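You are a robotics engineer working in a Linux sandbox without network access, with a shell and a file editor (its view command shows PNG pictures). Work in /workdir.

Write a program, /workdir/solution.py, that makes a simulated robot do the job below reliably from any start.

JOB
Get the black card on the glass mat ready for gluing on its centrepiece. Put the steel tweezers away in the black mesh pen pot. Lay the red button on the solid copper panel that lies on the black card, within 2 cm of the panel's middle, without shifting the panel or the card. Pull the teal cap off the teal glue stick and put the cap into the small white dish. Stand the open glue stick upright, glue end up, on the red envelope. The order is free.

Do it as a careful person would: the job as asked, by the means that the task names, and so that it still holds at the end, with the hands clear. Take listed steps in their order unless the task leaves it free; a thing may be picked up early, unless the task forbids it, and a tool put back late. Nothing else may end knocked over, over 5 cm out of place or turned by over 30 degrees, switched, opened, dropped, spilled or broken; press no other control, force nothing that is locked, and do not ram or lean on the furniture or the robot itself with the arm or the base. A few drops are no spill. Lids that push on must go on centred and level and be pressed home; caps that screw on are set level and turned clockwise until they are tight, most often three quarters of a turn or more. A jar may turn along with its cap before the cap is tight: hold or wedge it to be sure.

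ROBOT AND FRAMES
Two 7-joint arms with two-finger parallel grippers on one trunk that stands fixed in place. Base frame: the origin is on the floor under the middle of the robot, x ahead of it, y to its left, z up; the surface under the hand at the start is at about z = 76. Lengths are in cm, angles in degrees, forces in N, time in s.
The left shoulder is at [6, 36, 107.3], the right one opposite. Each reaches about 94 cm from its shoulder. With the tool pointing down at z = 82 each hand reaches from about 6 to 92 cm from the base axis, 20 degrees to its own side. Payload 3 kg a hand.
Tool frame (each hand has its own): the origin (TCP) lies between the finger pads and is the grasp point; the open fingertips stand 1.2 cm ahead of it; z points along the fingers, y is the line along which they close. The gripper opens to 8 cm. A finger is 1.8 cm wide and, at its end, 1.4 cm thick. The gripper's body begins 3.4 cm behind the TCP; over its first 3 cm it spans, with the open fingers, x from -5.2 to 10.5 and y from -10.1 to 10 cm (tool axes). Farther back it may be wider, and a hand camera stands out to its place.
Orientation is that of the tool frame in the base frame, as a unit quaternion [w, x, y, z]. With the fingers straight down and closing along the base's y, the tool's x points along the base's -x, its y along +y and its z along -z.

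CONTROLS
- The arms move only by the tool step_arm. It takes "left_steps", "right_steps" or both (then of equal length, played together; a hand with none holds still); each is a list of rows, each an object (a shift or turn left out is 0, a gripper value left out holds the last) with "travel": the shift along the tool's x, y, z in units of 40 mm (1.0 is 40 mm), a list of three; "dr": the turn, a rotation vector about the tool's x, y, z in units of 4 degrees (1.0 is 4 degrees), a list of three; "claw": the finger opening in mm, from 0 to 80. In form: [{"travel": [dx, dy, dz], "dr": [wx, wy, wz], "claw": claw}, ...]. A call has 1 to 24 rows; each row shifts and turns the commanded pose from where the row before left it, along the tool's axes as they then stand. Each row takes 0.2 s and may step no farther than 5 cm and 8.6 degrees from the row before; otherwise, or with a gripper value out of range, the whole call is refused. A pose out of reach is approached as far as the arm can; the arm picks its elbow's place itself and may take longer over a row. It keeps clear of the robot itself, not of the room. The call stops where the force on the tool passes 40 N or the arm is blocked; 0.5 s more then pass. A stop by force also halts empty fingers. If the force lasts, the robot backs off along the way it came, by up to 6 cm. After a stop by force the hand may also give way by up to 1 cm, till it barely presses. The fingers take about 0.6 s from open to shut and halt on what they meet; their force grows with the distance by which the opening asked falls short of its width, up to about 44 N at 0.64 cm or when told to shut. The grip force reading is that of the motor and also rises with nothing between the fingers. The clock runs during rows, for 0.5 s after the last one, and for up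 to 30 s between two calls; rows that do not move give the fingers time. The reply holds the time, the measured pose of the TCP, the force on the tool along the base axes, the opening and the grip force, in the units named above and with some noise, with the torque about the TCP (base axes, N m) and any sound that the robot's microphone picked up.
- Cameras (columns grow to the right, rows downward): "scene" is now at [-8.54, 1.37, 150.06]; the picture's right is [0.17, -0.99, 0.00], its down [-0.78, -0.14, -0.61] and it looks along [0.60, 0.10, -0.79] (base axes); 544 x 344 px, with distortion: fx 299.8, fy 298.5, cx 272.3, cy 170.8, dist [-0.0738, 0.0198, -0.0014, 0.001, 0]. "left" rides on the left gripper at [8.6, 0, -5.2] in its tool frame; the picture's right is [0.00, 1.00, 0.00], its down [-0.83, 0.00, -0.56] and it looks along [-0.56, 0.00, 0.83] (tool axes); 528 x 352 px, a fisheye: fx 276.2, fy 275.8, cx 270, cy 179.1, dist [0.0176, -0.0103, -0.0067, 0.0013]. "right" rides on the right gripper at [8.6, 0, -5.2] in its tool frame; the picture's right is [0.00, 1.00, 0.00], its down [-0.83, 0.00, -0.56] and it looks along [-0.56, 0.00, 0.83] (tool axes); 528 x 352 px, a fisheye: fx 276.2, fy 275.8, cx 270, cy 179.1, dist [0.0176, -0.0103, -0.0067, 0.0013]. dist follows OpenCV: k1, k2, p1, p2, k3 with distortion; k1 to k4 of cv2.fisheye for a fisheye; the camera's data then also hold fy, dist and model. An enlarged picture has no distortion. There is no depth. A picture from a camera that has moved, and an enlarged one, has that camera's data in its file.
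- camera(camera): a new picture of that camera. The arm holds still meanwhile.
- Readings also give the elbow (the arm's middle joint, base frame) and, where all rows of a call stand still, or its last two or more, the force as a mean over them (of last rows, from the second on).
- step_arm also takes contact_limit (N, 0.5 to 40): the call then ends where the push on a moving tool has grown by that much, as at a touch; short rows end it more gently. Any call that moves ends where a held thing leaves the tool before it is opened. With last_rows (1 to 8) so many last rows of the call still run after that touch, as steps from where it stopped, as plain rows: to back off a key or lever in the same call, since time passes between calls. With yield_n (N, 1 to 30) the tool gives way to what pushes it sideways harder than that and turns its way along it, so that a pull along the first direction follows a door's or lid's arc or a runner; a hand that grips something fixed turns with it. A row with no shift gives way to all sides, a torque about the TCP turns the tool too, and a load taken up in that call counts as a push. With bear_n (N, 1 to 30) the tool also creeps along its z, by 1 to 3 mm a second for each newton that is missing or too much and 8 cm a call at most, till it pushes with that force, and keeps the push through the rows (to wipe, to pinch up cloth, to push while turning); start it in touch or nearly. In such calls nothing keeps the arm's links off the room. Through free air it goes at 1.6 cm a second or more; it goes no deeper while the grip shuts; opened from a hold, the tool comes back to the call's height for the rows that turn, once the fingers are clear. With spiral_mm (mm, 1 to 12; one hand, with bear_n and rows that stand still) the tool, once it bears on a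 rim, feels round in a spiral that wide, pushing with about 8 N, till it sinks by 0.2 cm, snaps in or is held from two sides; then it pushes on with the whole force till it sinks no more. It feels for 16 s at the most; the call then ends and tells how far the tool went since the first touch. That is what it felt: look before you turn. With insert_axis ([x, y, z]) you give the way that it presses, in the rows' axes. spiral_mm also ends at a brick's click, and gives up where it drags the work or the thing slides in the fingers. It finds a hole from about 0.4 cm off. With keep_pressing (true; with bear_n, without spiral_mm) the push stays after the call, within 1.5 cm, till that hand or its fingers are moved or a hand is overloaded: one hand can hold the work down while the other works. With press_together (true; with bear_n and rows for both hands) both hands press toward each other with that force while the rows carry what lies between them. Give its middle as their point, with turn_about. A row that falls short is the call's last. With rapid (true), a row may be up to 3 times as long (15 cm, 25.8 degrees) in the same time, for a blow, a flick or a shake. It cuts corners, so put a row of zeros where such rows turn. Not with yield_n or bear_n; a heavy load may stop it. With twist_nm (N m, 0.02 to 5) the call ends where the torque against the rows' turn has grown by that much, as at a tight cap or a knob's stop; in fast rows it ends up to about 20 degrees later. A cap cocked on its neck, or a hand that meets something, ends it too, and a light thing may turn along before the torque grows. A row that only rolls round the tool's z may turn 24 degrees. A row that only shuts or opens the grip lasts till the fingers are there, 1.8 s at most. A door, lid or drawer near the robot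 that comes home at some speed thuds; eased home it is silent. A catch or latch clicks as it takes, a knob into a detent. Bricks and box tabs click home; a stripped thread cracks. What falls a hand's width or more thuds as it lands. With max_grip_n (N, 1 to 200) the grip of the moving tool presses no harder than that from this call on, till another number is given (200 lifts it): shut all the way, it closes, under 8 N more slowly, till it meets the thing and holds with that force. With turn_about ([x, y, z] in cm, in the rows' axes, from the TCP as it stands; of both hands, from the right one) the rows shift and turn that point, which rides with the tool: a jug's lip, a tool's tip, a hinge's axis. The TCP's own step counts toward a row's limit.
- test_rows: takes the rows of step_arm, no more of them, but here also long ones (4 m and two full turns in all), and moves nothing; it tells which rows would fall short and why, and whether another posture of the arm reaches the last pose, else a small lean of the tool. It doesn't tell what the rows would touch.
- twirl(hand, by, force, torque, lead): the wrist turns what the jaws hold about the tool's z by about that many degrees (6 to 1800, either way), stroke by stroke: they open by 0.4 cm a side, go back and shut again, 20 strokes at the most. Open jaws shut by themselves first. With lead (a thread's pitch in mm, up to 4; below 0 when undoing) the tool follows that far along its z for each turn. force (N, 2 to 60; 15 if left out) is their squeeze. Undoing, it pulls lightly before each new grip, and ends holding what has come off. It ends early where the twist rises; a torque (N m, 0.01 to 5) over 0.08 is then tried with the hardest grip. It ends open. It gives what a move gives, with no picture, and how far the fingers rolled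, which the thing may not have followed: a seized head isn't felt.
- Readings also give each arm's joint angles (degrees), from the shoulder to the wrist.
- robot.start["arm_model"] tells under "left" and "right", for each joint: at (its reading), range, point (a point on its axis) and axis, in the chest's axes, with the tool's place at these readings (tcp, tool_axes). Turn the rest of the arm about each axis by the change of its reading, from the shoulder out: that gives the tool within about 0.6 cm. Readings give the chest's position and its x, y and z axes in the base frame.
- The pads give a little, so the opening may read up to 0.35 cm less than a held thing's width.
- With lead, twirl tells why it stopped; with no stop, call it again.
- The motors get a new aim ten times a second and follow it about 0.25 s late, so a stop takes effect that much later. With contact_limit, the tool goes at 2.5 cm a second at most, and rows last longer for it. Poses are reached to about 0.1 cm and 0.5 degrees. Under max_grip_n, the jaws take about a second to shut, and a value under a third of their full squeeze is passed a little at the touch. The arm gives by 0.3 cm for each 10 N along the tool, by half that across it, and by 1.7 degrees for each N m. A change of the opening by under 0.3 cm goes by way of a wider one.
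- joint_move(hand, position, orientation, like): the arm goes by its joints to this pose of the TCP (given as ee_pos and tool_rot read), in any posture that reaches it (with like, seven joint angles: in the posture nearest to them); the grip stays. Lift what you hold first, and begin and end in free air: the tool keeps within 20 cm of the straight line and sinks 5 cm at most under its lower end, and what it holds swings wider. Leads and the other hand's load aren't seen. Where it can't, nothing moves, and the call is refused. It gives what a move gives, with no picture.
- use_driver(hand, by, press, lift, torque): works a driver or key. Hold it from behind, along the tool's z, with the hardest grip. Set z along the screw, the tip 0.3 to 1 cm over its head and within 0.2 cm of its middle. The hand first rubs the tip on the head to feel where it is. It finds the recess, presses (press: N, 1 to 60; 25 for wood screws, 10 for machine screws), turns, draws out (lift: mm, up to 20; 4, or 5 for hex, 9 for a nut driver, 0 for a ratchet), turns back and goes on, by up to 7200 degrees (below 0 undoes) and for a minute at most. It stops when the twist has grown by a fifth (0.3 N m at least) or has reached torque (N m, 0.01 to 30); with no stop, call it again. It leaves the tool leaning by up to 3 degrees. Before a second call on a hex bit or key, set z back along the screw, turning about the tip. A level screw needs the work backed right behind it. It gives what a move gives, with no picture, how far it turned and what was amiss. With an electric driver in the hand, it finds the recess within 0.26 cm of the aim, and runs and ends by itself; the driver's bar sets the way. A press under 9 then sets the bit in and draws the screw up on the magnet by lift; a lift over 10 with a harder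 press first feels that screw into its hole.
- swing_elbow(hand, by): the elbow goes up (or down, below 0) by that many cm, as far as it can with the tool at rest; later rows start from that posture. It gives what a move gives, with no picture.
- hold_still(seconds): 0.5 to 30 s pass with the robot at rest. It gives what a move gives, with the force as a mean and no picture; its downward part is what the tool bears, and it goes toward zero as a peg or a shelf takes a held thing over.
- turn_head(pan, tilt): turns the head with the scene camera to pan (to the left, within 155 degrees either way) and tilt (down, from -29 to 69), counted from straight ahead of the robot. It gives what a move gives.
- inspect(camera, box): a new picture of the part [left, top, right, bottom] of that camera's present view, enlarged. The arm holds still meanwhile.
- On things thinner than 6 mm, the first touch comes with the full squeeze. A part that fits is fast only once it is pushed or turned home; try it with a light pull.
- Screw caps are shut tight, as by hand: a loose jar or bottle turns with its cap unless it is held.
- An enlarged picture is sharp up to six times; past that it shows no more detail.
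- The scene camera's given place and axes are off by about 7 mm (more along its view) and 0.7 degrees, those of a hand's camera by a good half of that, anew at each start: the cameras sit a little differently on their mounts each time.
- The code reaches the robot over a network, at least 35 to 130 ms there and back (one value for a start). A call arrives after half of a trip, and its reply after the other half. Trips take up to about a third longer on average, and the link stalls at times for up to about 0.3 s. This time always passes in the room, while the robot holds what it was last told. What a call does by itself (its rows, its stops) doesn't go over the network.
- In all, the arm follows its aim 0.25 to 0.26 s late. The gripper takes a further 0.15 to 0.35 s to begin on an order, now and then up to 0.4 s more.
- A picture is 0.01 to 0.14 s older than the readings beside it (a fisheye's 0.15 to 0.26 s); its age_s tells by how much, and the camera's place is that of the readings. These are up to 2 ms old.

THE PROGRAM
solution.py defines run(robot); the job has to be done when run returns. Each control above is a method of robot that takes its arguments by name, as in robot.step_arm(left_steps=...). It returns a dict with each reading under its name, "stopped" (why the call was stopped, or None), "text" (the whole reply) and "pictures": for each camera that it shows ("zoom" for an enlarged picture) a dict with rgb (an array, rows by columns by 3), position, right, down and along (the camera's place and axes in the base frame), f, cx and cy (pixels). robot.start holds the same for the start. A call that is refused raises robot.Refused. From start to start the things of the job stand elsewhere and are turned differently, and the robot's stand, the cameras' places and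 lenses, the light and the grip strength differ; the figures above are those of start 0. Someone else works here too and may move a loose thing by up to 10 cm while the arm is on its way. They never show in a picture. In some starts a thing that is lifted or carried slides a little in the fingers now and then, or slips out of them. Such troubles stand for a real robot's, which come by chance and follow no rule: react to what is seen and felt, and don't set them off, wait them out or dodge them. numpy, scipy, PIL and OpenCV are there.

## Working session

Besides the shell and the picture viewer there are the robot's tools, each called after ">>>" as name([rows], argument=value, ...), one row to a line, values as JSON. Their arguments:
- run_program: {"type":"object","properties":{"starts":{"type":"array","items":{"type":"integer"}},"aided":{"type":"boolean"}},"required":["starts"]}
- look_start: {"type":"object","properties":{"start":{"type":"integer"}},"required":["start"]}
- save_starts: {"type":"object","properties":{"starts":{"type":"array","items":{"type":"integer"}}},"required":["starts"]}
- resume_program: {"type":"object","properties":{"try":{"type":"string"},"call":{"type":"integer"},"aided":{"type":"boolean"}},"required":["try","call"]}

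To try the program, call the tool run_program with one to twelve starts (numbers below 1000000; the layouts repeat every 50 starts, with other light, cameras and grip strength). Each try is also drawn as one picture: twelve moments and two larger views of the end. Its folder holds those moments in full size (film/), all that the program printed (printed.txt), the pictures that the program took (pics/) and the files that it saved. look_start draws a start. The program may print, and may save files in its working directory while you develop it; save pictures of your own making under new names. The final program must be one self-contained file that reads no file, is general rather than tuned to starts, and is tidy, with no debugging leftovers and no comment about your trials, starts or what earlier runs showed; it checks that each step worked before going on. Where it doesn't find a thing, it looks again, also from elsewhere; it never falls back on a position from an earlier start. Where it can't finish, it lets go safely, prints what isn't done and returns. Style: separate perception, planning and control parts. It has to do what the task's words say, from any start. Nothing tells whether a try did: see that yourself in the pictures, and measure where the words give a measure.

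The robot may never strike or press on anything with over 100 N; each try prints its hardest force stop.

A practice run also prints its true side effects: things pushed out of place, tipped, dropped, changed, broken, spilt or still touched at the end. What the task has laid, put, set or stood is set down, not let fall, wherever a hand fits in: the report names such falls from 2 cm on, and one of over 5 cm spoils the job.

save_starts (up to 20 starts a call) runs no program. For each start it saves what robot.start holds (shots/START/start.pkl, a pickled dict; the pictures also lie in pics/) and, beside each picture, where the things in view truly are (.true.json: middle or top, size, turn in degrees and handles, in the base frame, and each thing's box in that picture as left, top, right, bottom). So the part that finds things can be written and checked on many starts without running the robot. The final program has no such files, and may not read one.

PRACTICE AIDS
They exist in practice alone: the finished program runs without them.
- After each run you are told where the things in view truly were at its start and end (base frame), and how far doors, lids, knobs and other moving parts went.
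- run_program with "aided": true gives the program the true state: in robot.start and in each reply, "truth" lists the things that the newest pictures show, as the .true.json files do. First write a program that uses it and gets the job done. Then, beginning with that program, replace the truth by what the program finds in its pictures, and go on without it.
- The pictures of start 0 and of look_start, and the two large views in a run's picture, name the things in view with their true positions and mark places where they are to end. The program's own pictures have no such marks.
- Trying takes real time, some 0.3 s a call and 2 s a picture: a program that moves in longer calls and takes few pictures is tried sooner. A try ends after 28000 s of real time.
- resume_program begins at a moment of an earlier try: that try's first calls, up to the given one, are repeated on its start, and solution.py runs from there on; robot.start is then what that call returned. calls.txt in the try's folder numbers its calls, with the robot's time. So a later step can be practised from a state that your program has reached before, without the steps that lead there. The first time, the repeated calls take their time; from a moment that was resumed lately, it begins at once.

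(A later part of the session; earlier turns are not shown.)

View /tmp/ends.png

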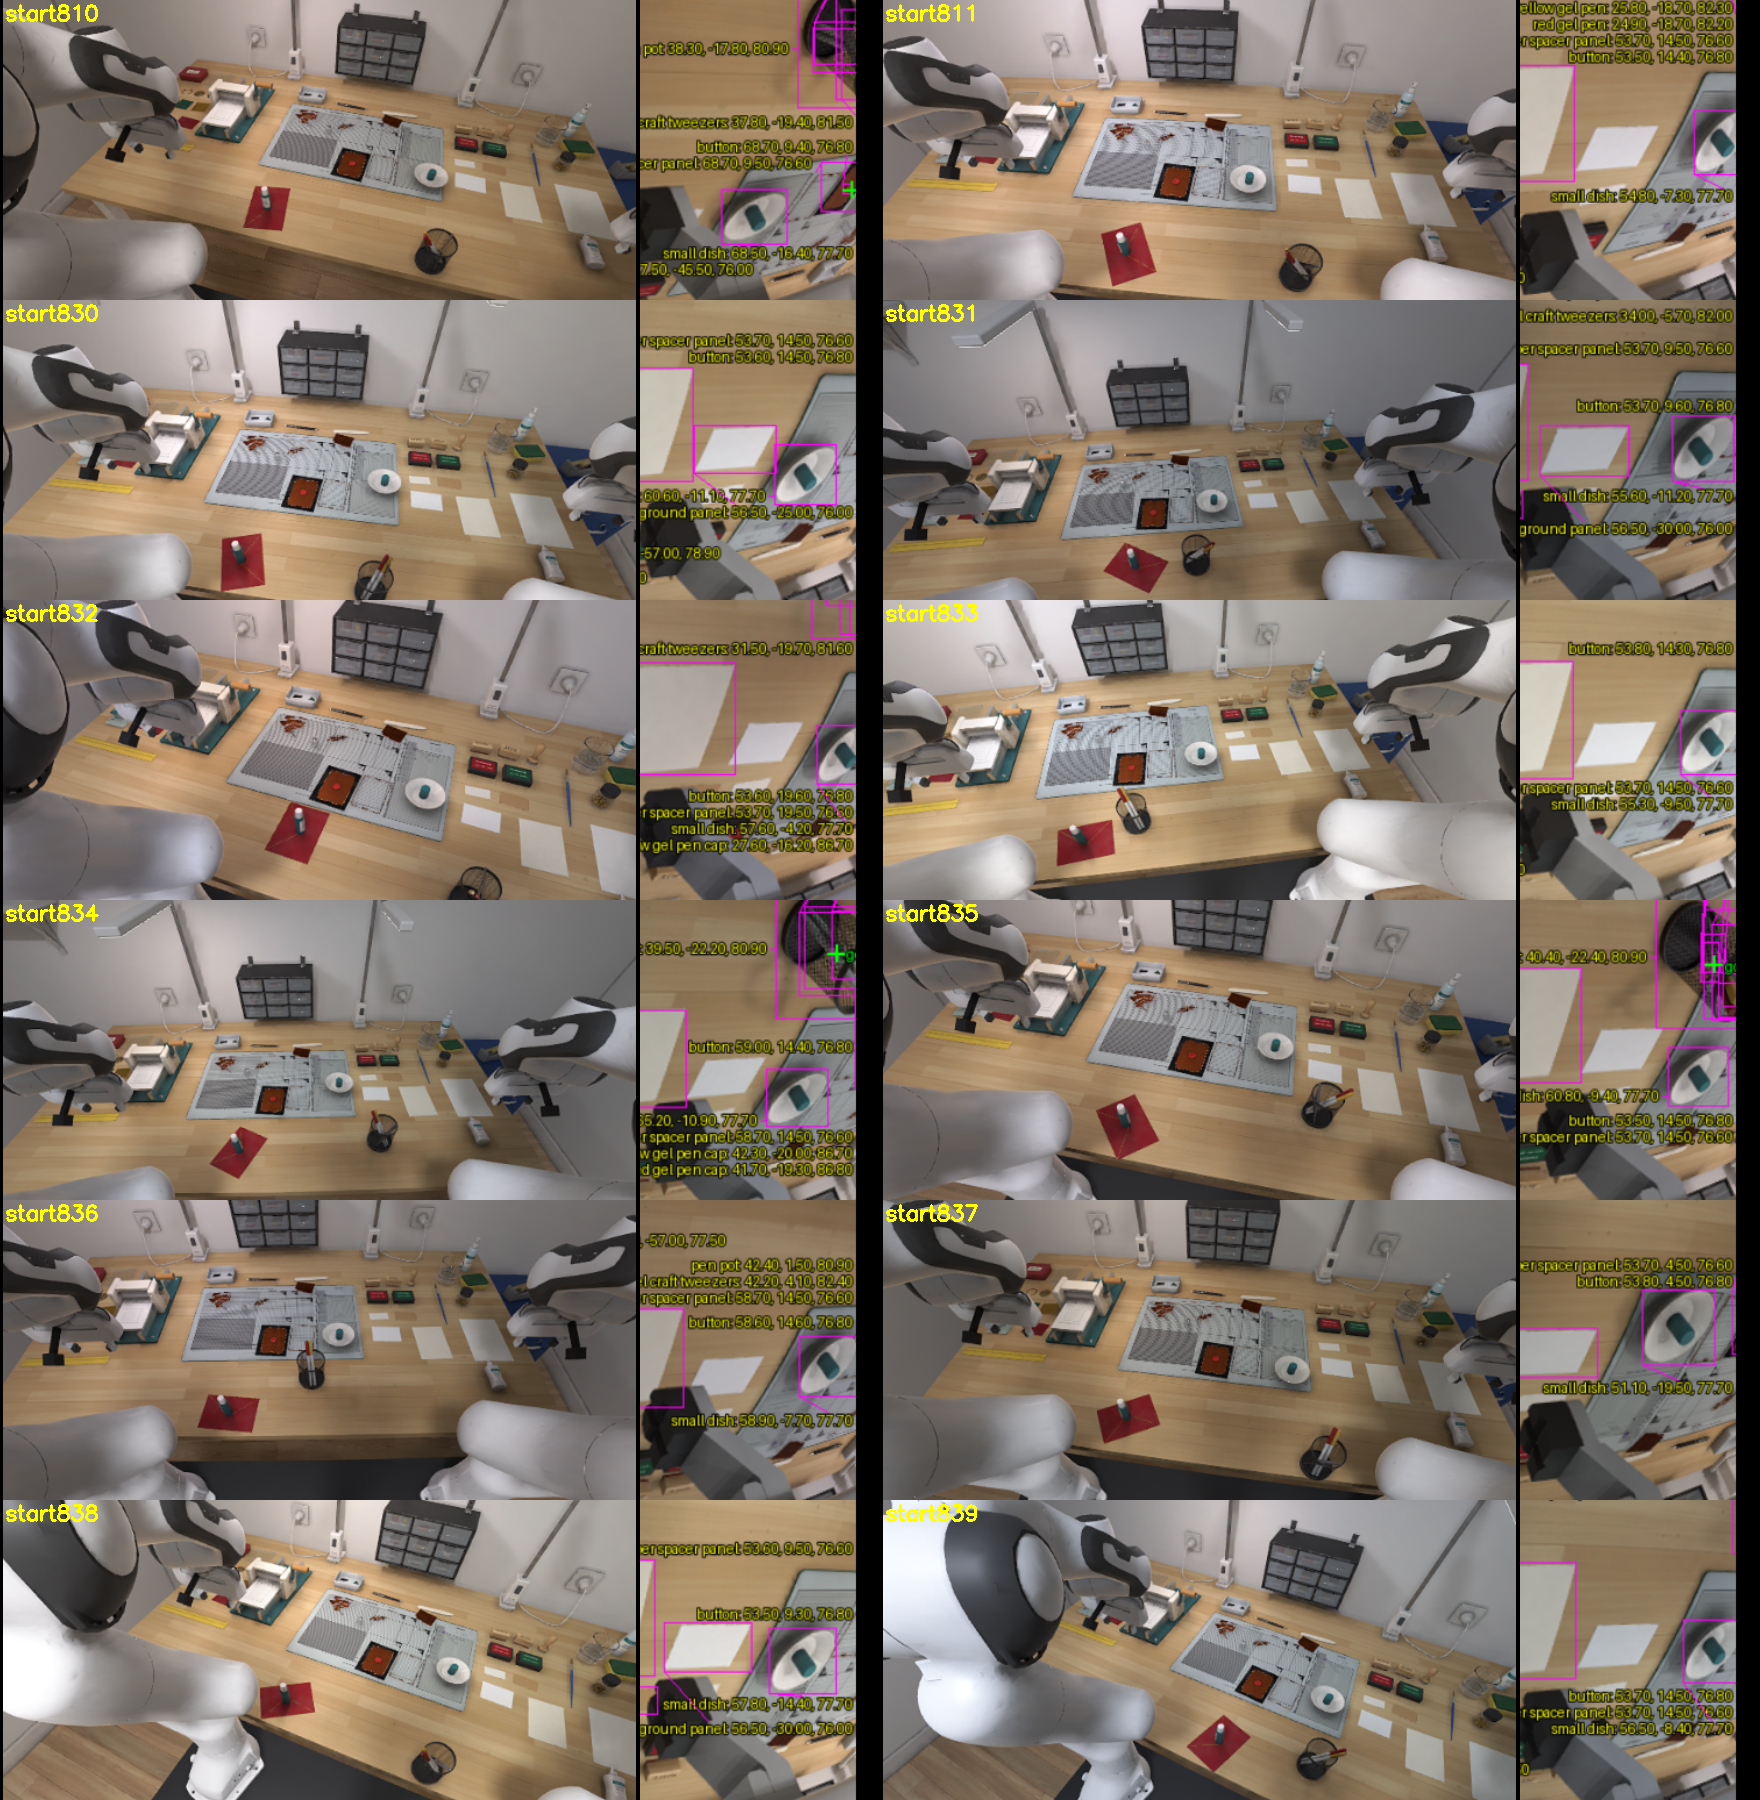

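```bash
cd /workdir && ls runs/069_start832; cat runs/069_start832/printed.txt; grep -n -i -E "stop|force" runs/069_start832/calls.txt | cut -c1-300 | head -20; head -5 runs/069_start832/calls.txt | cut -c1-300
```

```text
calls.txt
film
film.png
pics
printed.txt
solution.py
holding the button
set the button down
holding the tweezers
set the tweezers down
holding the stick
pulled the cap off
set the stick down
set the cap down
done: the button on the middle of the copper panel
done: the tweezers in the pen pot
done: the open glue stick upright on the envelope
done: the cap in the dish
1 2.2 s step_arm
2 4.2 s step_arm
3 6.6 s joint_move
4 8.3 s joint_move
5 10.2 s joint_move
```

```bash
cd /workdir && cat runs/069_start832/calls.txt | tr '\n' ';' | cut -c1-5000; echo; cat dev/spy.py; cat build.sh
```

```text
1 2.2 s step_arm;2 4.2 s step_arm;3 6.6 s joint_move;4 8.3 s joint_move;5 10.2 s joint_move;6 10.6 s camera;7 12.5 s joint_move;8 13.0 s camera;9 14.7 s joint_move;10 15.1 s camera;11 18.1 s joint_move;12 21.0 s joint_move;13 21.5 s camera;14 25.4 s joint_move;15 27.4 s joint_move;16 29.4 s joint_move;17 29.8 s camera;18 31.8 s joint_move;19 32.2 s camera;20 33.8 s joint_move;21 34.2 s camera;22 37.2 s joint_move;23 40.2 s joint_move;24 40.6 s camera;25 53.7 s step_arm;26 57.3 s joint_move;27 59.5 s step_arm;28 60.0 s camera;29 64.9 s step_arm;30 65.3 s camera;31 67.5 s step_arm;32 69.8 s step_arm;33 72.5 s step_arm;34 73.5 s step_arm;35 75.5 s joint_move;36 76.8 s joint_move;37 79.0 s joint_move;38 80.2 s joint_move;39 80.7 s camera;40 82.8 s step_arm;41 83.2 s camera;42 85.1 s step_arm;43 87.9 s step_arm;44 88.7 s step_arm;45 89.9 s step_arm;46 92.4 s step_arm;47 92.8 s camera;48 96.8 s step_arm;49 99.0 s joint_move;50 101.1 s joint_move;51 103.2 s joint_move;52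 104.1 s joint_move;53 104.5 s camera;54 109.8 s step_arm;55 110.2 s camera;56 112.3 s step_arm;57 114.7 s step_arm;58 122.6 s step_arm;59 124.5 s step_arm;60 128.4 s step_arm;61 129.7 s step_arm;62 131.6 s joint_move;63 133.5 s joint_move;64 134.7 s step_arm;65 135.1 s camera;66 135.6 s camera;67 137.5 s step_arm;68 139.8 s step_arm;69 141.0 s step_arm;70 142.2 s step_arm;71 144.0 s step_arm;72 145.8 s joint_move;73 147.3 s joint_move;74 148.8 s joint_move;75 150.3 s joint_move;76 155.8 s step_arm;77 158.3 s step_arm;78 158.8 s camera;79 164.3 s step_arm;80 165.1 s step_arm;81 165.5 s camera;82 167.1 s step_arm;83 170.0 s step_arm;84 171.3 s step_arm;85 173.7 s step_arm;86 174.1 s camera;87 177.1 s step_arm;88 179.3 s joint_move;89 179.9 s camera;90 183.2 s step_arm;91 183.7 s camera;92 186.2 s step_arm;93 187.6 s step_arm;94 189.4 s step_arm;95 193.5 s step_arm;96 194.6 s step_arm;97 196.6 s joint_move;98 198.7 s joint_move;99 199.9 s joint_move;100 201.1 s step_arm;101 201.6 s camera;102 202.0 s camera;103 203.9 s step_arm;104 206.3 s step_arm;105 207.7 s step_arm;106 210.3 s step_arm;107 211.7 s step_arm;108 213.3 s step_arm;109 216.2 s joint_move;110 218.0 s joint_move;111 219.7 s step_arm;112 220.1 s camera;113 224.3 s step_arm;114 224.7 s camera;115 227.4 s step_arm;116 230.6 s step_arm;117 231.9 s step_arm;118 234.3 s step_arm;119 234.7 s camera;120 236.0 s joint_move;121 238.0 s joint_move;122 240.0 s joint_move;123 245.6 s step_arm;124 247.4 s step_arm;125 247.8 s camera;126 251.7 s step_arm;127 252.2 s camera;128 254.9 s step_arm;129 258.1 s step_arm;130 259.6 s step_arm;131 262.1 s step_arm;132 262.6 s camera;133 264.3 s step_arm;134 266.0 s joint_move;135 267.6 s joint_move;136 269.2 s joint_move;137 269.6 s camera;138 271.6 s joint_move;139 272.0 s camera;140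 273.9 s joint_move;141 274.3 s camera;142 277.3 s joint_move;143 280.2 s joint_move;144 280.7 s camera;145 284.7 s joint_move;146 285.9 s step_arm;147 287.8 s joint_move;148 289.7 s joint_move;149 290.2 s camera;150 292.2 s joint_move;151 292.6 s camera;152 294.3 s joint_move;153 294.7 s camera;154 297.7 s joint_move;155 300.7 s joint_move;156 301.1 s camera;157 310.4 s joint_move;

# ---- dev: log every call
import pickle, time, traceback
np.set_printoptions(precision=2,suppress=True,linewidth=200)
_NAMES={'button':'button','tweezers':'steel craft tweezers','pot':'pen pot','stick':'glue stick','cap':'glue stick cap','dish':'small dish','panel':'copper spacer panel','envelope':'red envelope'}
class Spy:
    def __init__(s,robot):
        s.r=robot; s.start=robot.start; s.Refused=robot.Refused; s.n=0; s.log=open('calls.log','w'); s.shots=[]; s.job=None; s.state=dict(robot.start); s.seen={}; s.t0=time.process_time()
    def __getattr__(s,name):
        f=getattr(s.r,name)
        def g(**kw):
            s.n+=1
            try: rep=f(**kw)
            except s.Refused as e:
                s.log.write(f'{s.n} {name} REFUSED {e}\n'); print(f'[{s.n}] REFUSED {name} {e}'); raise
            s.state.update(rep)
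            who=kw.get('hand') or ('left' if 'left_steps' in kw else 'right' if 'right_steps' in kw else None)
            stack=[fr.name for fr in traceback.extract_stack()[:-1] if fr.name not in ('<module>','run','_step','_run','<lambda>')][-4:]
            line=f'{s.n} t={s.state["time_s"]} {name} {">".join(stack)}'
            if who: line+=f' {who} {rep[who+"_ee_pos"]} gap {rep[who+"_finger_gap"]} F {rep[who+"_contact_force"]} J {[round(j) for j in rep[who+"_joint angles"]]} {rep["stopped"] or ""} {rep.get("heard","")}'
            T={t['name']:t for t in rep.get('truth',[])} if rep.get('pictures') else {}
            if rep.get('heard') and rep['heard']!='pop': print(f'[{s.n}] heard {rep["heard"]}')
            if rep.get('pictures'):
                loads={a.side:(a.load.name,a.load.pose.copy(),a.load.capped) for a in s.job.arms if a.load} if s.job else {}
                s.shots.append(dict(n=s.n,kw=kw,stack=stack,pictures=rep['pictures'],truth=T,loads=loads,state={k:v for k,v in s.state.items() if k not in('pictures','truth','text','arm_model')}))
                for side,(nm,pose,_) in loads.items():
                    t=T.get(_NAMES[nm])
                    if t:
                        tool=read_pose(s.state,side); mid=pose[:3,3]+pose[:3,2]*{'stick':4.35,'button':0.2}.get(nm,0)
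                        err=(inverse(tool)@np.r_[t['centre'],1])[:3]-mid
                        line+=f' | {nm} in {side}: off {err} tilt {t["tilt"]}'
                        if np.abs(err).max()>0.4: print(f'[{s.n}] ~~ {nm} in {side} off {err} tilt {t["tilt"]}')
                for nm,t in T.items():
                    if nm in s.seen and np.linalg.norm(np.array(t['centre'])-s.seen[nm])>0.25 and nm not in [_NAMES[k] for k in ('button','tweezers','stick','cap')]+['tweezer leg'] and 'gel pen' not in nm and 'copper o' not in nm and 'chip' not in nm: print(f'[{s.n}] ~~ {nm} moved {s.seen[nm]} -> {t["centre"]}')
                    s.seen[nm]=np.array(t['centre'])
            s.log.write(line+'\n'); s.log.flush()
            return rep
        return g
def _watch(spy):
    # compares what the eyes report with the truth
    def truth_of(): 
        T={}
        for sh in spy.shots: T.update(sh['truth'])
        return T
    def report(kind,found):
        T=truth_of(); out=[]
        for n,th in found.items():
            t=T.get(_NAMES.get(n))
            if t is None: continue
            mid=th.at+th.pose[:3,2]*(4.35 if n=='stick' else 0); e=level_distance(mid,t['centre'])
            if e>0.5 and (n!='tweezers' or th.upright): out.append(f'{n} seen {mid} true {t["centre"]}')
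            if n=='tweezers' and th.upright and th.pose[:3,0]@heading(t['yaw']+180.)<0.995: out.append(f'tweezers turn off {th.pose[:3,0]} yaw {t["yaw"]}')
        if out: print(f'[{spy.n}] ~~ {kind}:','; '.join(out))
        return found
    s0,c0,l0=Eyes.survey,Eyes.close_look,locate
    Eyes.survey=lambda s,*a: report('survey',s0(s,*a)); Eyes.close_look=lambda s,*a: report('look',c0(s,*a))
    def loc(views,shape,*a):
        r=l0(views,shape,*a); spy.log.write(f'     locate {shape.colour} {round(shape.reach,1)} {len(shape.yaws)} {None if r[0] is None else r[0][:3,3]} {r[1]:.2f} / {shape.enough:.2f}\n'); return r
    globals()['locate']=loc
def run(robot):
    spy=Spy(robot)
    if 'locate' in globals(): _watch(spy)
    import builtins; globals()['print']=lambda *a: builtins.print(*a) if str(a[0]).startswith('[') else builtins.print(f'[{spy.n}]',*a)
    try:
        spy.job=job=Job(spy); job.work(); job.finish()
    finally:
        for sh in spy.shots:
            for p in sh['pictures'].values(): p['rgb']=cv2.imencode('.png',p['rgb'])[1]
        pickle.dump(dict(shots=spy.shots,arm_model=robot.start.get('arm_model')),open('shots.pkl','wb'))
        print('cpu',round(time.process_time()-spy.t0,1))
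#!/bin/bash
# build.sh truth|dev|final
cd /workdir
case $1 in
 truth) cat src/a_common.py dev/truth_eyes.py src/c_planning.py src/c2_grips.py src/d_control.py src/e_job.py $2 dev/spy.py > solution.py;;
 dev) cat src/a_common.py src/b*.py src/c_planning.py src/c2_grips.py src/d_control.py src/e_job.py $2 dev/spy.py > solution.py;;
 final) cat src/a_common.py src/b*.py src/c_planning.py src/c2_grips.py src/d_control.py src/e_job.py > solution.py;;
esac
python3 -m py_compile solution.py && wc -l solution.py
```

View /workdir/runs/069_start832/film.png

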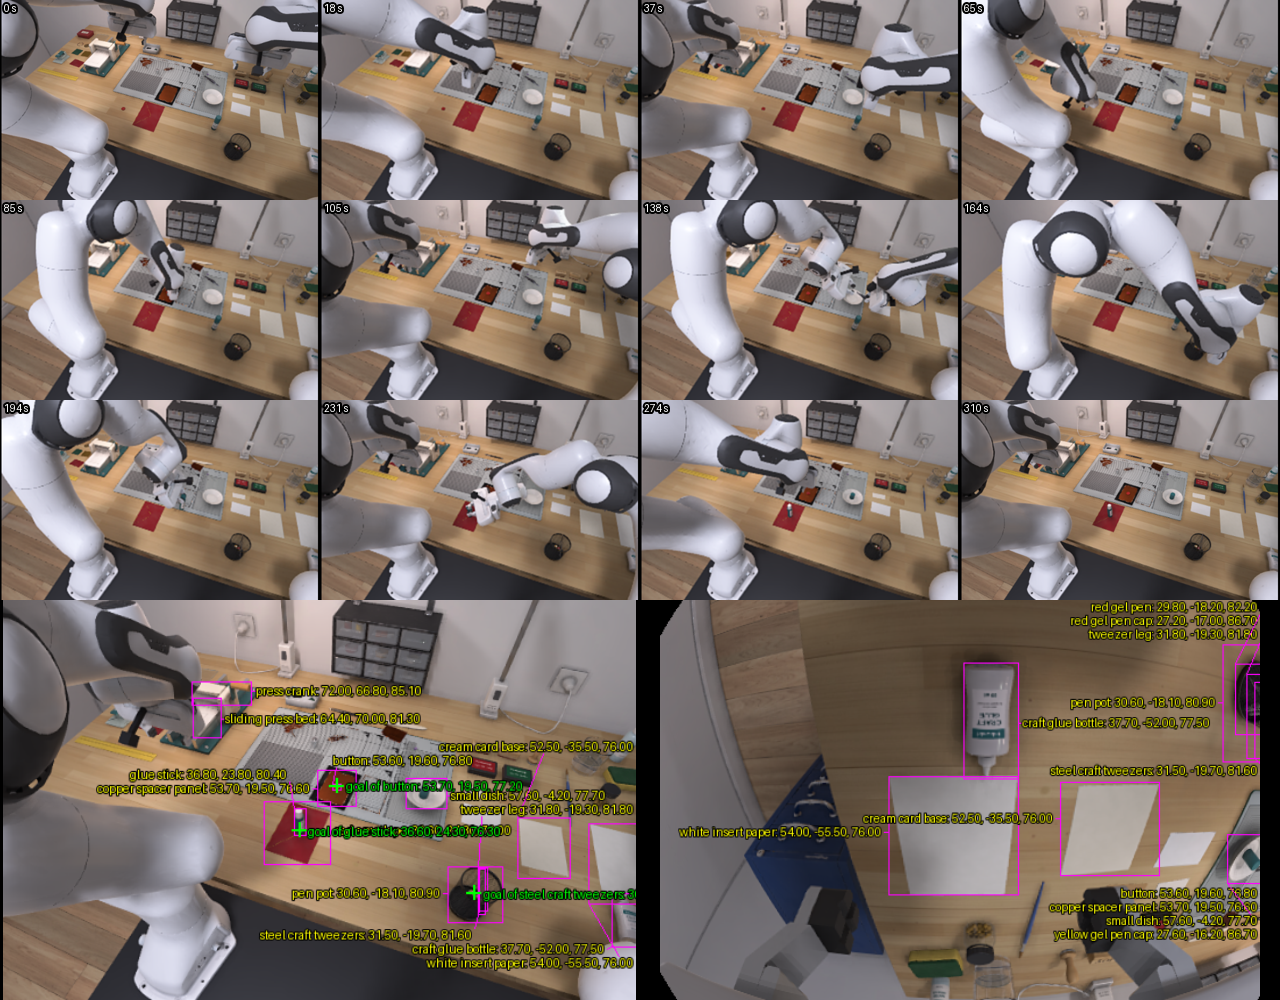

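```bash
cd /workdir && ./build.sh dev && cat src/d_control.py
```

```text
2239 solution.py
# ======================================================================================
# Control
# ======================================================================================

def read_pose(readings, side):
    w, x, y, z = readings[side + '_tool_rot']
    pose = shift(readings[side + '_ee_pos'])
    pose[:3, :3] = Rotation.from_quat([x, y, z, w]).as_matrix()
    return pose


class Arm:
    """One arm with its gripper. Both arms share one dict of the latest readings."""

    MAX_ROWS, ROW_LENGTH, ROW_ANGLE = 24, 4.0, 4.0

    def __init__(self, robot, side, readings):
        self.robot, self.side, self.readings = robot, side, readings
        self.model = ArmModel(robot.start['arm_model'][side], np.array(readings['chest position']))
        self.aim = self.pose  # the commanded pose, from which rows count
        self.load = None      # the held thing, with its pose in the tool frame
        self.width = 0.0      # the opening when it was gripped
        self.heard = ''       # the sounds during this arm's moves

    @property
    def pose(self):
        return read_pose(self.readings, self.side)

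    @property
    def posture(self):
        return np.array(self.readings[self.side + '_joint angles'], float)

    @property
    def gap(self):
        return self.readings[self.side + '_finger_gap']

    @property
    def gripping(self):
        return self.gap > 0.4 * self.width

    def _note(self, reply):
        self.readings.update(reply)
        self.heard += str(reply.get('heard', ''))
        if reply['stopped'] or apart(self.pose, self.aim)[0] > 0.8:
            self.aim = self.pose
        self.check_load()
        return reply['stopped']

    def _step(self, rows, **options):
        return self._note(self.robot.step_arm(**{self.side + '_steps': rows}, **options))

    def check_load(self):
        if self.load is not None and not self.gripping:
            lost, self.load = self.held(), None
            raise Slip(lost)

    def _run(self, goals, step, **options):
        """Goes straight through the goals; returns why it stopped early, or None."""
        poses = [self.aim] + list(goals)
        path = path_through(poses, piece_counts(poses, step, min(7.0, 3.0 * step)))
        for first in range(0, len(path) - 1, self.MAX_ROWS):
            part = path[first:first + self.MAX_ROWS + 1]
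            moves = inverse(part[:-1]) @ part[1:]
            turns = Rotation.from_matrix(moves[:, :3, :3]).as_rotvec(degrees=True)
            rows = [{'travel': (move[:3, 3] / self.ROW_LENGTH).tolist(), 'dr': (swing / self.ROW_ANGLE).tolist()}
                    for move, swing in zip(moves, turns)]
            self.aim = part[-1]
            stopped = self._step(rows, **options)
            if stopped:
                return stopped
        return None

    def move(self, *goals, step=2.5):
        """Through free air."""
        stopped = self._run(goals, step)
        distance, angle = apart(self.pose, goals[-1])
        if stopped or distance > 1.0 or angle > 5.0:
            raise Setback(f'the {self.side} hand did not get there ({stopped})')

    def creep(self, goal, limit=4.0, step=0.5):
        """Slowly; returns whether a touch ended the move."""
        return bool(self._run([goal], step, contact_limit=limit))

    def feel_down(self, depth):
        """Sinks by up to depth; returns whether it met something."""
        return self.creep(shift(-depth * Z) @ self.aim, limit=2.0, step=0.1)

    def swing(self, posture):
        """By the joints, in pieces short enough to keep to the planned way. Returns whether the robot agreed."""
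        start = self.posture
        pieces = int(np.ceil((np.abs(posture - start) / [60, 45, 60, 45, 75, 60, 170]).max()))
        for target in np.linspace(start, posture, max(pieces, 1) + 1)[1:]:
            pose = self.model.poses(target[None])[0]
            x, y, z, w = Rotation.from_matrix(pose[:3, :3]).as_quat().tolist()
            try:
                reply = self.robot.joint_move(hand=self.side, position=pose[:3, 3].tolist(),
                                              orientation=[w, x, y, z], like=target.tolist())
            except self.robot.Refused:
                return False
            self.aim = pose
            if self._note(reply):
                raise Setback(f'the {self.side} arm was stopped ({reply["stopped"]})')
        return True

    def open(self, gap):
        self.load = None
        if abs(self.gap - gap) > 0.25:
            self._step([{'claw': 10.0 * gap}])

    def grip(self, thing, least, most, slowly=False):
        """Shuts on a thing whose width should lie in this range; returns whether it does.

        slowly: step by step, for fingertips that graze a surface and would catch on it.
        """
        on_the_way = np.arange(self.gap - 0.4, max(least, 0.4), -0.4).tolist() if slowly else []
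        self._step([{'claw': 10.0 * gap} for gap in on_the_way + [0.0]])
        if not least < self.gap < most:
            return False
        self.width = self.gap
        self.load = replace(thing, pose=inverse(self.pose) @ thing.pose)
        self.load.pose[1, 3] -= carry(self.load.pose, thing.balls()[:, :3])[:, 1].mean()  # the fingers centre it
        return True

    def held(self):
        """The held thing, in the base frame."""
        return replace(self.load, pose=self.pose @ self.load.pose)
```

>>> run_program(starts=[832])

```text
start 832: the program ran to its end; ended at 307 s after 156 calls; force stops 1, the hardest at 40 N; side effects: none; picture: runs/070_start832/film.png
truly, at the start (base frame, cm): steel craft tweezers middle [71.6, -2.2, 76.8], turned -122.0 degrees; pen pot middle [30.6, -18.1, 80.9], turned 156.0 degrees; button middle [36.0, 38.7, 76.2], turned -70.0 degrees; copper spacer panel middle [53.7, 19.5, 76.6], turned -93.0 degrees; glue stick middle [40.0, -8.0, 80.3], turned -90.0 degrees; small dish middle [57.6, -4.2, 77.7], turned -80.0 degrees; red envelope middle [36.6, 24.3, 76.0], turned -1.0 degrees; glue stick cap middle [40.0, -8.0, 84.1], turned -90.0 degrees; yellow gel pen cap middle [27.6, -16.2, 86.8], turned 156.0 degrees; red gel pen cap middle [27.1, -17.1, 86.7], turned 156.0 degrees; yellow gel pen middle [30.2, -17.3, 82.3], turned 156.0 degrees; red gel pen middle [29.7, -18.3, 82.3], turned 156.0 degrees; white background panel middle [56.5, -20.0, 76.0], turned -92.0 degrees; clear glue cap middle [67.7, 31.1, 78.1], turned -90.0 degrees; black card panel middle [53.7, 19.7, 76.5], turned -94.0 degrees; cream greeting label middle [65.5, -18.5, 76.0], turned -87.0 degrees
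truly, at the end (base frame, cm): steel craft tweezers middle [32.1, -18.5, 81.5], turned 80.0 degrees; pen pot middle [30.6, -18.1, 80.9], turned 156.0 degrees; button middle [53.5, 19.5, 76.8], turned -111.0 degrees; copper spacer panel middle [53.7, 19.5, 76.6], turned -93.0 degrees; glue stick middle [36.8, 23.9, 80.4], turned 15.0 degrees; small dish middle [57.6, -4.2, 77.7], turned -80.0 degrees; red envelope middle [36.6, 24.3, 76.0], turned -1.0 degrees; craft glue bottle middle [37.7, -52.0, 77.5], turned -90.0 degrees; white insert paper middle [54.0, -55.5, 76.0]; cream card base middle [52.5, -35.5, 76.0], turned -88.0 degrees; sliding press bed middle [64.4, 70.0, 81.3], slid to 0.0 (shut 0.0, open 17.0); tweezer leg middle [32.4, -18.8, 81.8], turned to -0.0 degrees (shut 0.0, open 4.0); red gel pen cap middle [27.1, -17.2, 86.8], turned 155.0 degrees; red gel pen middle [29.7, -18.3, 82.3], turned 155.0 degrees; yellow gel pen cap middle [27.5, -16.3, 86.7], turned 149.0 degrees; press crank middle [72.0, 66.8, 85.1], turned to 0.0 degrees (shut 0.0, open 360.0)
truly, parts that move: sliding press bed slides from 0 (shut) to 170 (open) mm: 0 at the start, 0 to 0 on the way, 0 at the end; press crank turns from 0 (shut) to 360 (open) degrees: 0 at the start, 0 to 0 on the way, 0 at the end; tweezer leg turns from 0 (shut) to 4 (open) degrees: -0 at the start, -0 to -0 on the way, -0 at the end
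[34] holding the button
[44] set the button down
[56] holding the tweezers
[85] set the tweezers down
[93] holding the stick
[107] pulled the cap off
[118] set the stick down
[131] set the cap down
[156] done: the button on the middle of the copper panel
[156] done: the tweezers in the pen pot
[156] done: the open glue stick upright on the envelope
[156] done: the cap in the dish
[156] cpu 30.6
```

```bash
cd /workdir && grep -v locate runs/070_start832/calls.log | grep -n -i -E "forc|40" | grep -i -E "force|stop|limit" | cut -c1-330; echo; grep -v locate runs/070_start832/calls.log | sed -n '28,36p;52,60p' | cut -c1-300
```

```text
32:32 t=71.1 step_arm work>pick>feel_down>creep left [35.95, 38.73, 77.32] gap 4.19 F [-0.5, 0.0, 1.2] J [-9, 10, 1, 167, -18, 8, -6] stopped in row 10 (left hand): the force on the tool passed its limit at 40 N (the readings are from after the stop); the commanded pose is now the measured one 
40:40 t=86.2 step_arm put_in_place>set_down>feel_down>creep left [53.54, 19.51, 77.91] gap 2.02 F [0.0, 0.4, 0.4] J [4, 28, 14, 131, -23, 28, -22] stopped in row 11 (left hand): the force on the tool changed by as much as was asked; the commanded pose now lies on the row's line, as far along as the tool got 
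54:54 t=114.6 step_arm work>pick>feel_down>creep right [71.88, -2.02, 77.74] gap 3.42 F [0.7, -0.4, 0.1] J [21, 58, 8, 74, -10, 50, -26] stopped in row 10 (right hand): the force on the tool changed by as much as was asked; the commanded pose now lies on the row's line, as far along as the tool got 
82:82 t=163.9 step_arm put_in_place>set_down>feel_down>creep left [31.84, -15.81, 87.39] gap 0.9 F [0.4, -0.6, -0.8] J [42, 23, 21, 121, -14, 38, -32] stopped in row 13 (left hand): the force on the tool changed by as much as was asked; the commanded pose now lies on the row's line, as far along as the tool got 
115:115 t=224.6 step_arm put_in_place>set_down>feel_down>creep right [36.7, 24.15, 80.51] gap 2.37 F [-0.4, -0.7, 0.6] J [34, 49, 20, 102, 86, 51, 33] stopped in row 13 (right hand): the force on the tool changed by as much as was asked; the commanded pose now lies on the row's line, as far along as the tool got 
128:128 t=251.7 step_arm put_in_place>set_down>feel_down>creep left [57.56, -4.21, 79.48] gap 2.39 F [-0.3, -0.1, 0.7] J [24, 50, 29, 95, -76, 71, -42] stopped in row 12 (left hand): the force on the tool changed by as much as was asked; the commanded pose now lies on the row's line, as far along as the tool got 

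28 t=60.9 camera home_in>look_again>close_look>take
29 t=66.2 step_arm work>pick>home_in>creep left [36.28, 38.52, 80.76] gap 4.19 F [-0.7, 0.7, 0.8] J [-12, 2, 6, 169, -8, 16, -12]  
30 t=66.2 camera home_in>look_again>close_look>take
31 t=68.7 step_arm _run_code>work>pick>creep left [36.03, 38.61, 78.02] gap 4.19 F [0.3, 0.1, 0.4] J [-10, 9, 2, 168, -16, 10, -7]  
32 t=71.1 step_arm work>pick>feel_down>creep left [35.95, 38.73, 77.32] gap 4.19 F [-0.5, 0.0, 1.2] J [-9, 10, 1, 167, -18, 8, -6] stopped in row 10 (left hand): the force on the tool passed its limit at 40 N (the readings are from after the stop); the commanded pose is now the measured one 
33 t=73.5 step_arm _run_code>work>pick>grip left [36.02, 38.76, 77.34] gap 2.01 F [-0.7, 0.2, 0.0] J [-10, 11, 1, 167, -18, 8, -6]  
34 t=75.0 step_arm work>pick>retreat>move left [36.37, 38.6, 82.22] gap 2.01 F [0.2, -0.6, -0.2] J [-12, -2, 7, 169, -5, 19, -15]  
35 t=78.6 step_arm put_in_place>home_in>go_to>move left [53.59, 19.74, 80.82] gap 2.02 F [0.0, 0.6, -0.2] J [2, 23, 16, 132, -20, 31, -25]  
36 t=78.6 camera home_in>look_again>close_look>take
52 t=109.6 camera home_in>look_again>close_look>take
53 t=112.1 step_arm _run_code>work>pick>creep right [71.83, -2.04, 78.44] gap 3.45 F [-0.3, -0.8, 0.6] J [21, 57, 9, 74, -9, 50, -26]  
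54 t=114.6 step_arm work>pick>feel_down>creep right [71.88, -2.02, 77.74] gap 3.42 F [0.7, -0.4, 0.1] J [21, 58, 8, 74, -10, 50, -26] stopped in row 10 (right hand): the force on the tool changed by as much as was asked; the commanded pose now lies on the row's line, as far along as the tool got 
55 t=117.6 step_arm _run_code>work>pick>grip right [71.87, -1.93, 77.72] gap 1.18 F [0.4, -0.3, 0.2] J [21, 58, 8, 74, -10, 50, -26]  
56 t=119.4 step_arm work>pick>retreat>move right [71.89, -2.03, 85.4] gap 1.17 F [-0.4, -0.8, -0.7] J [20, 50, 9, 76, -9, 55, -26]  
57 t=123.4 step_arm hand_over_tweezers>meet>go_to>move right [51.83, -10.44, 86.22] gap 1.17 F [0.6, 0.5, 0.0] J [-34, 28, 57, 140, 19, 15, -90]  
58 t=124.4 step_arm carry_on>hand_over_tweezers>meet>open left [36.01, 53.99, 100.01] gap 3.41 F [-0.2, -0.6, -0.1] J [-25, -30, -6, 160, -4, 51, -28]  
59 t=126.5 joint_move meet>travel><genexpr>>swing left [49.12, 32.52, 97.43] gap 3.41 F [-0.7, -0.5, 0.4] J [-6, -10, 2, 147, 41, 51, 8]  
60 t=128.4 joint_move meet>travel><genexpr>>swing left [52.03, 5.59, 94.48] gap 3.41 F [0.2, 0.2, -1.0] J [12, 11, 9, 134, 86, 52, 43]  
```

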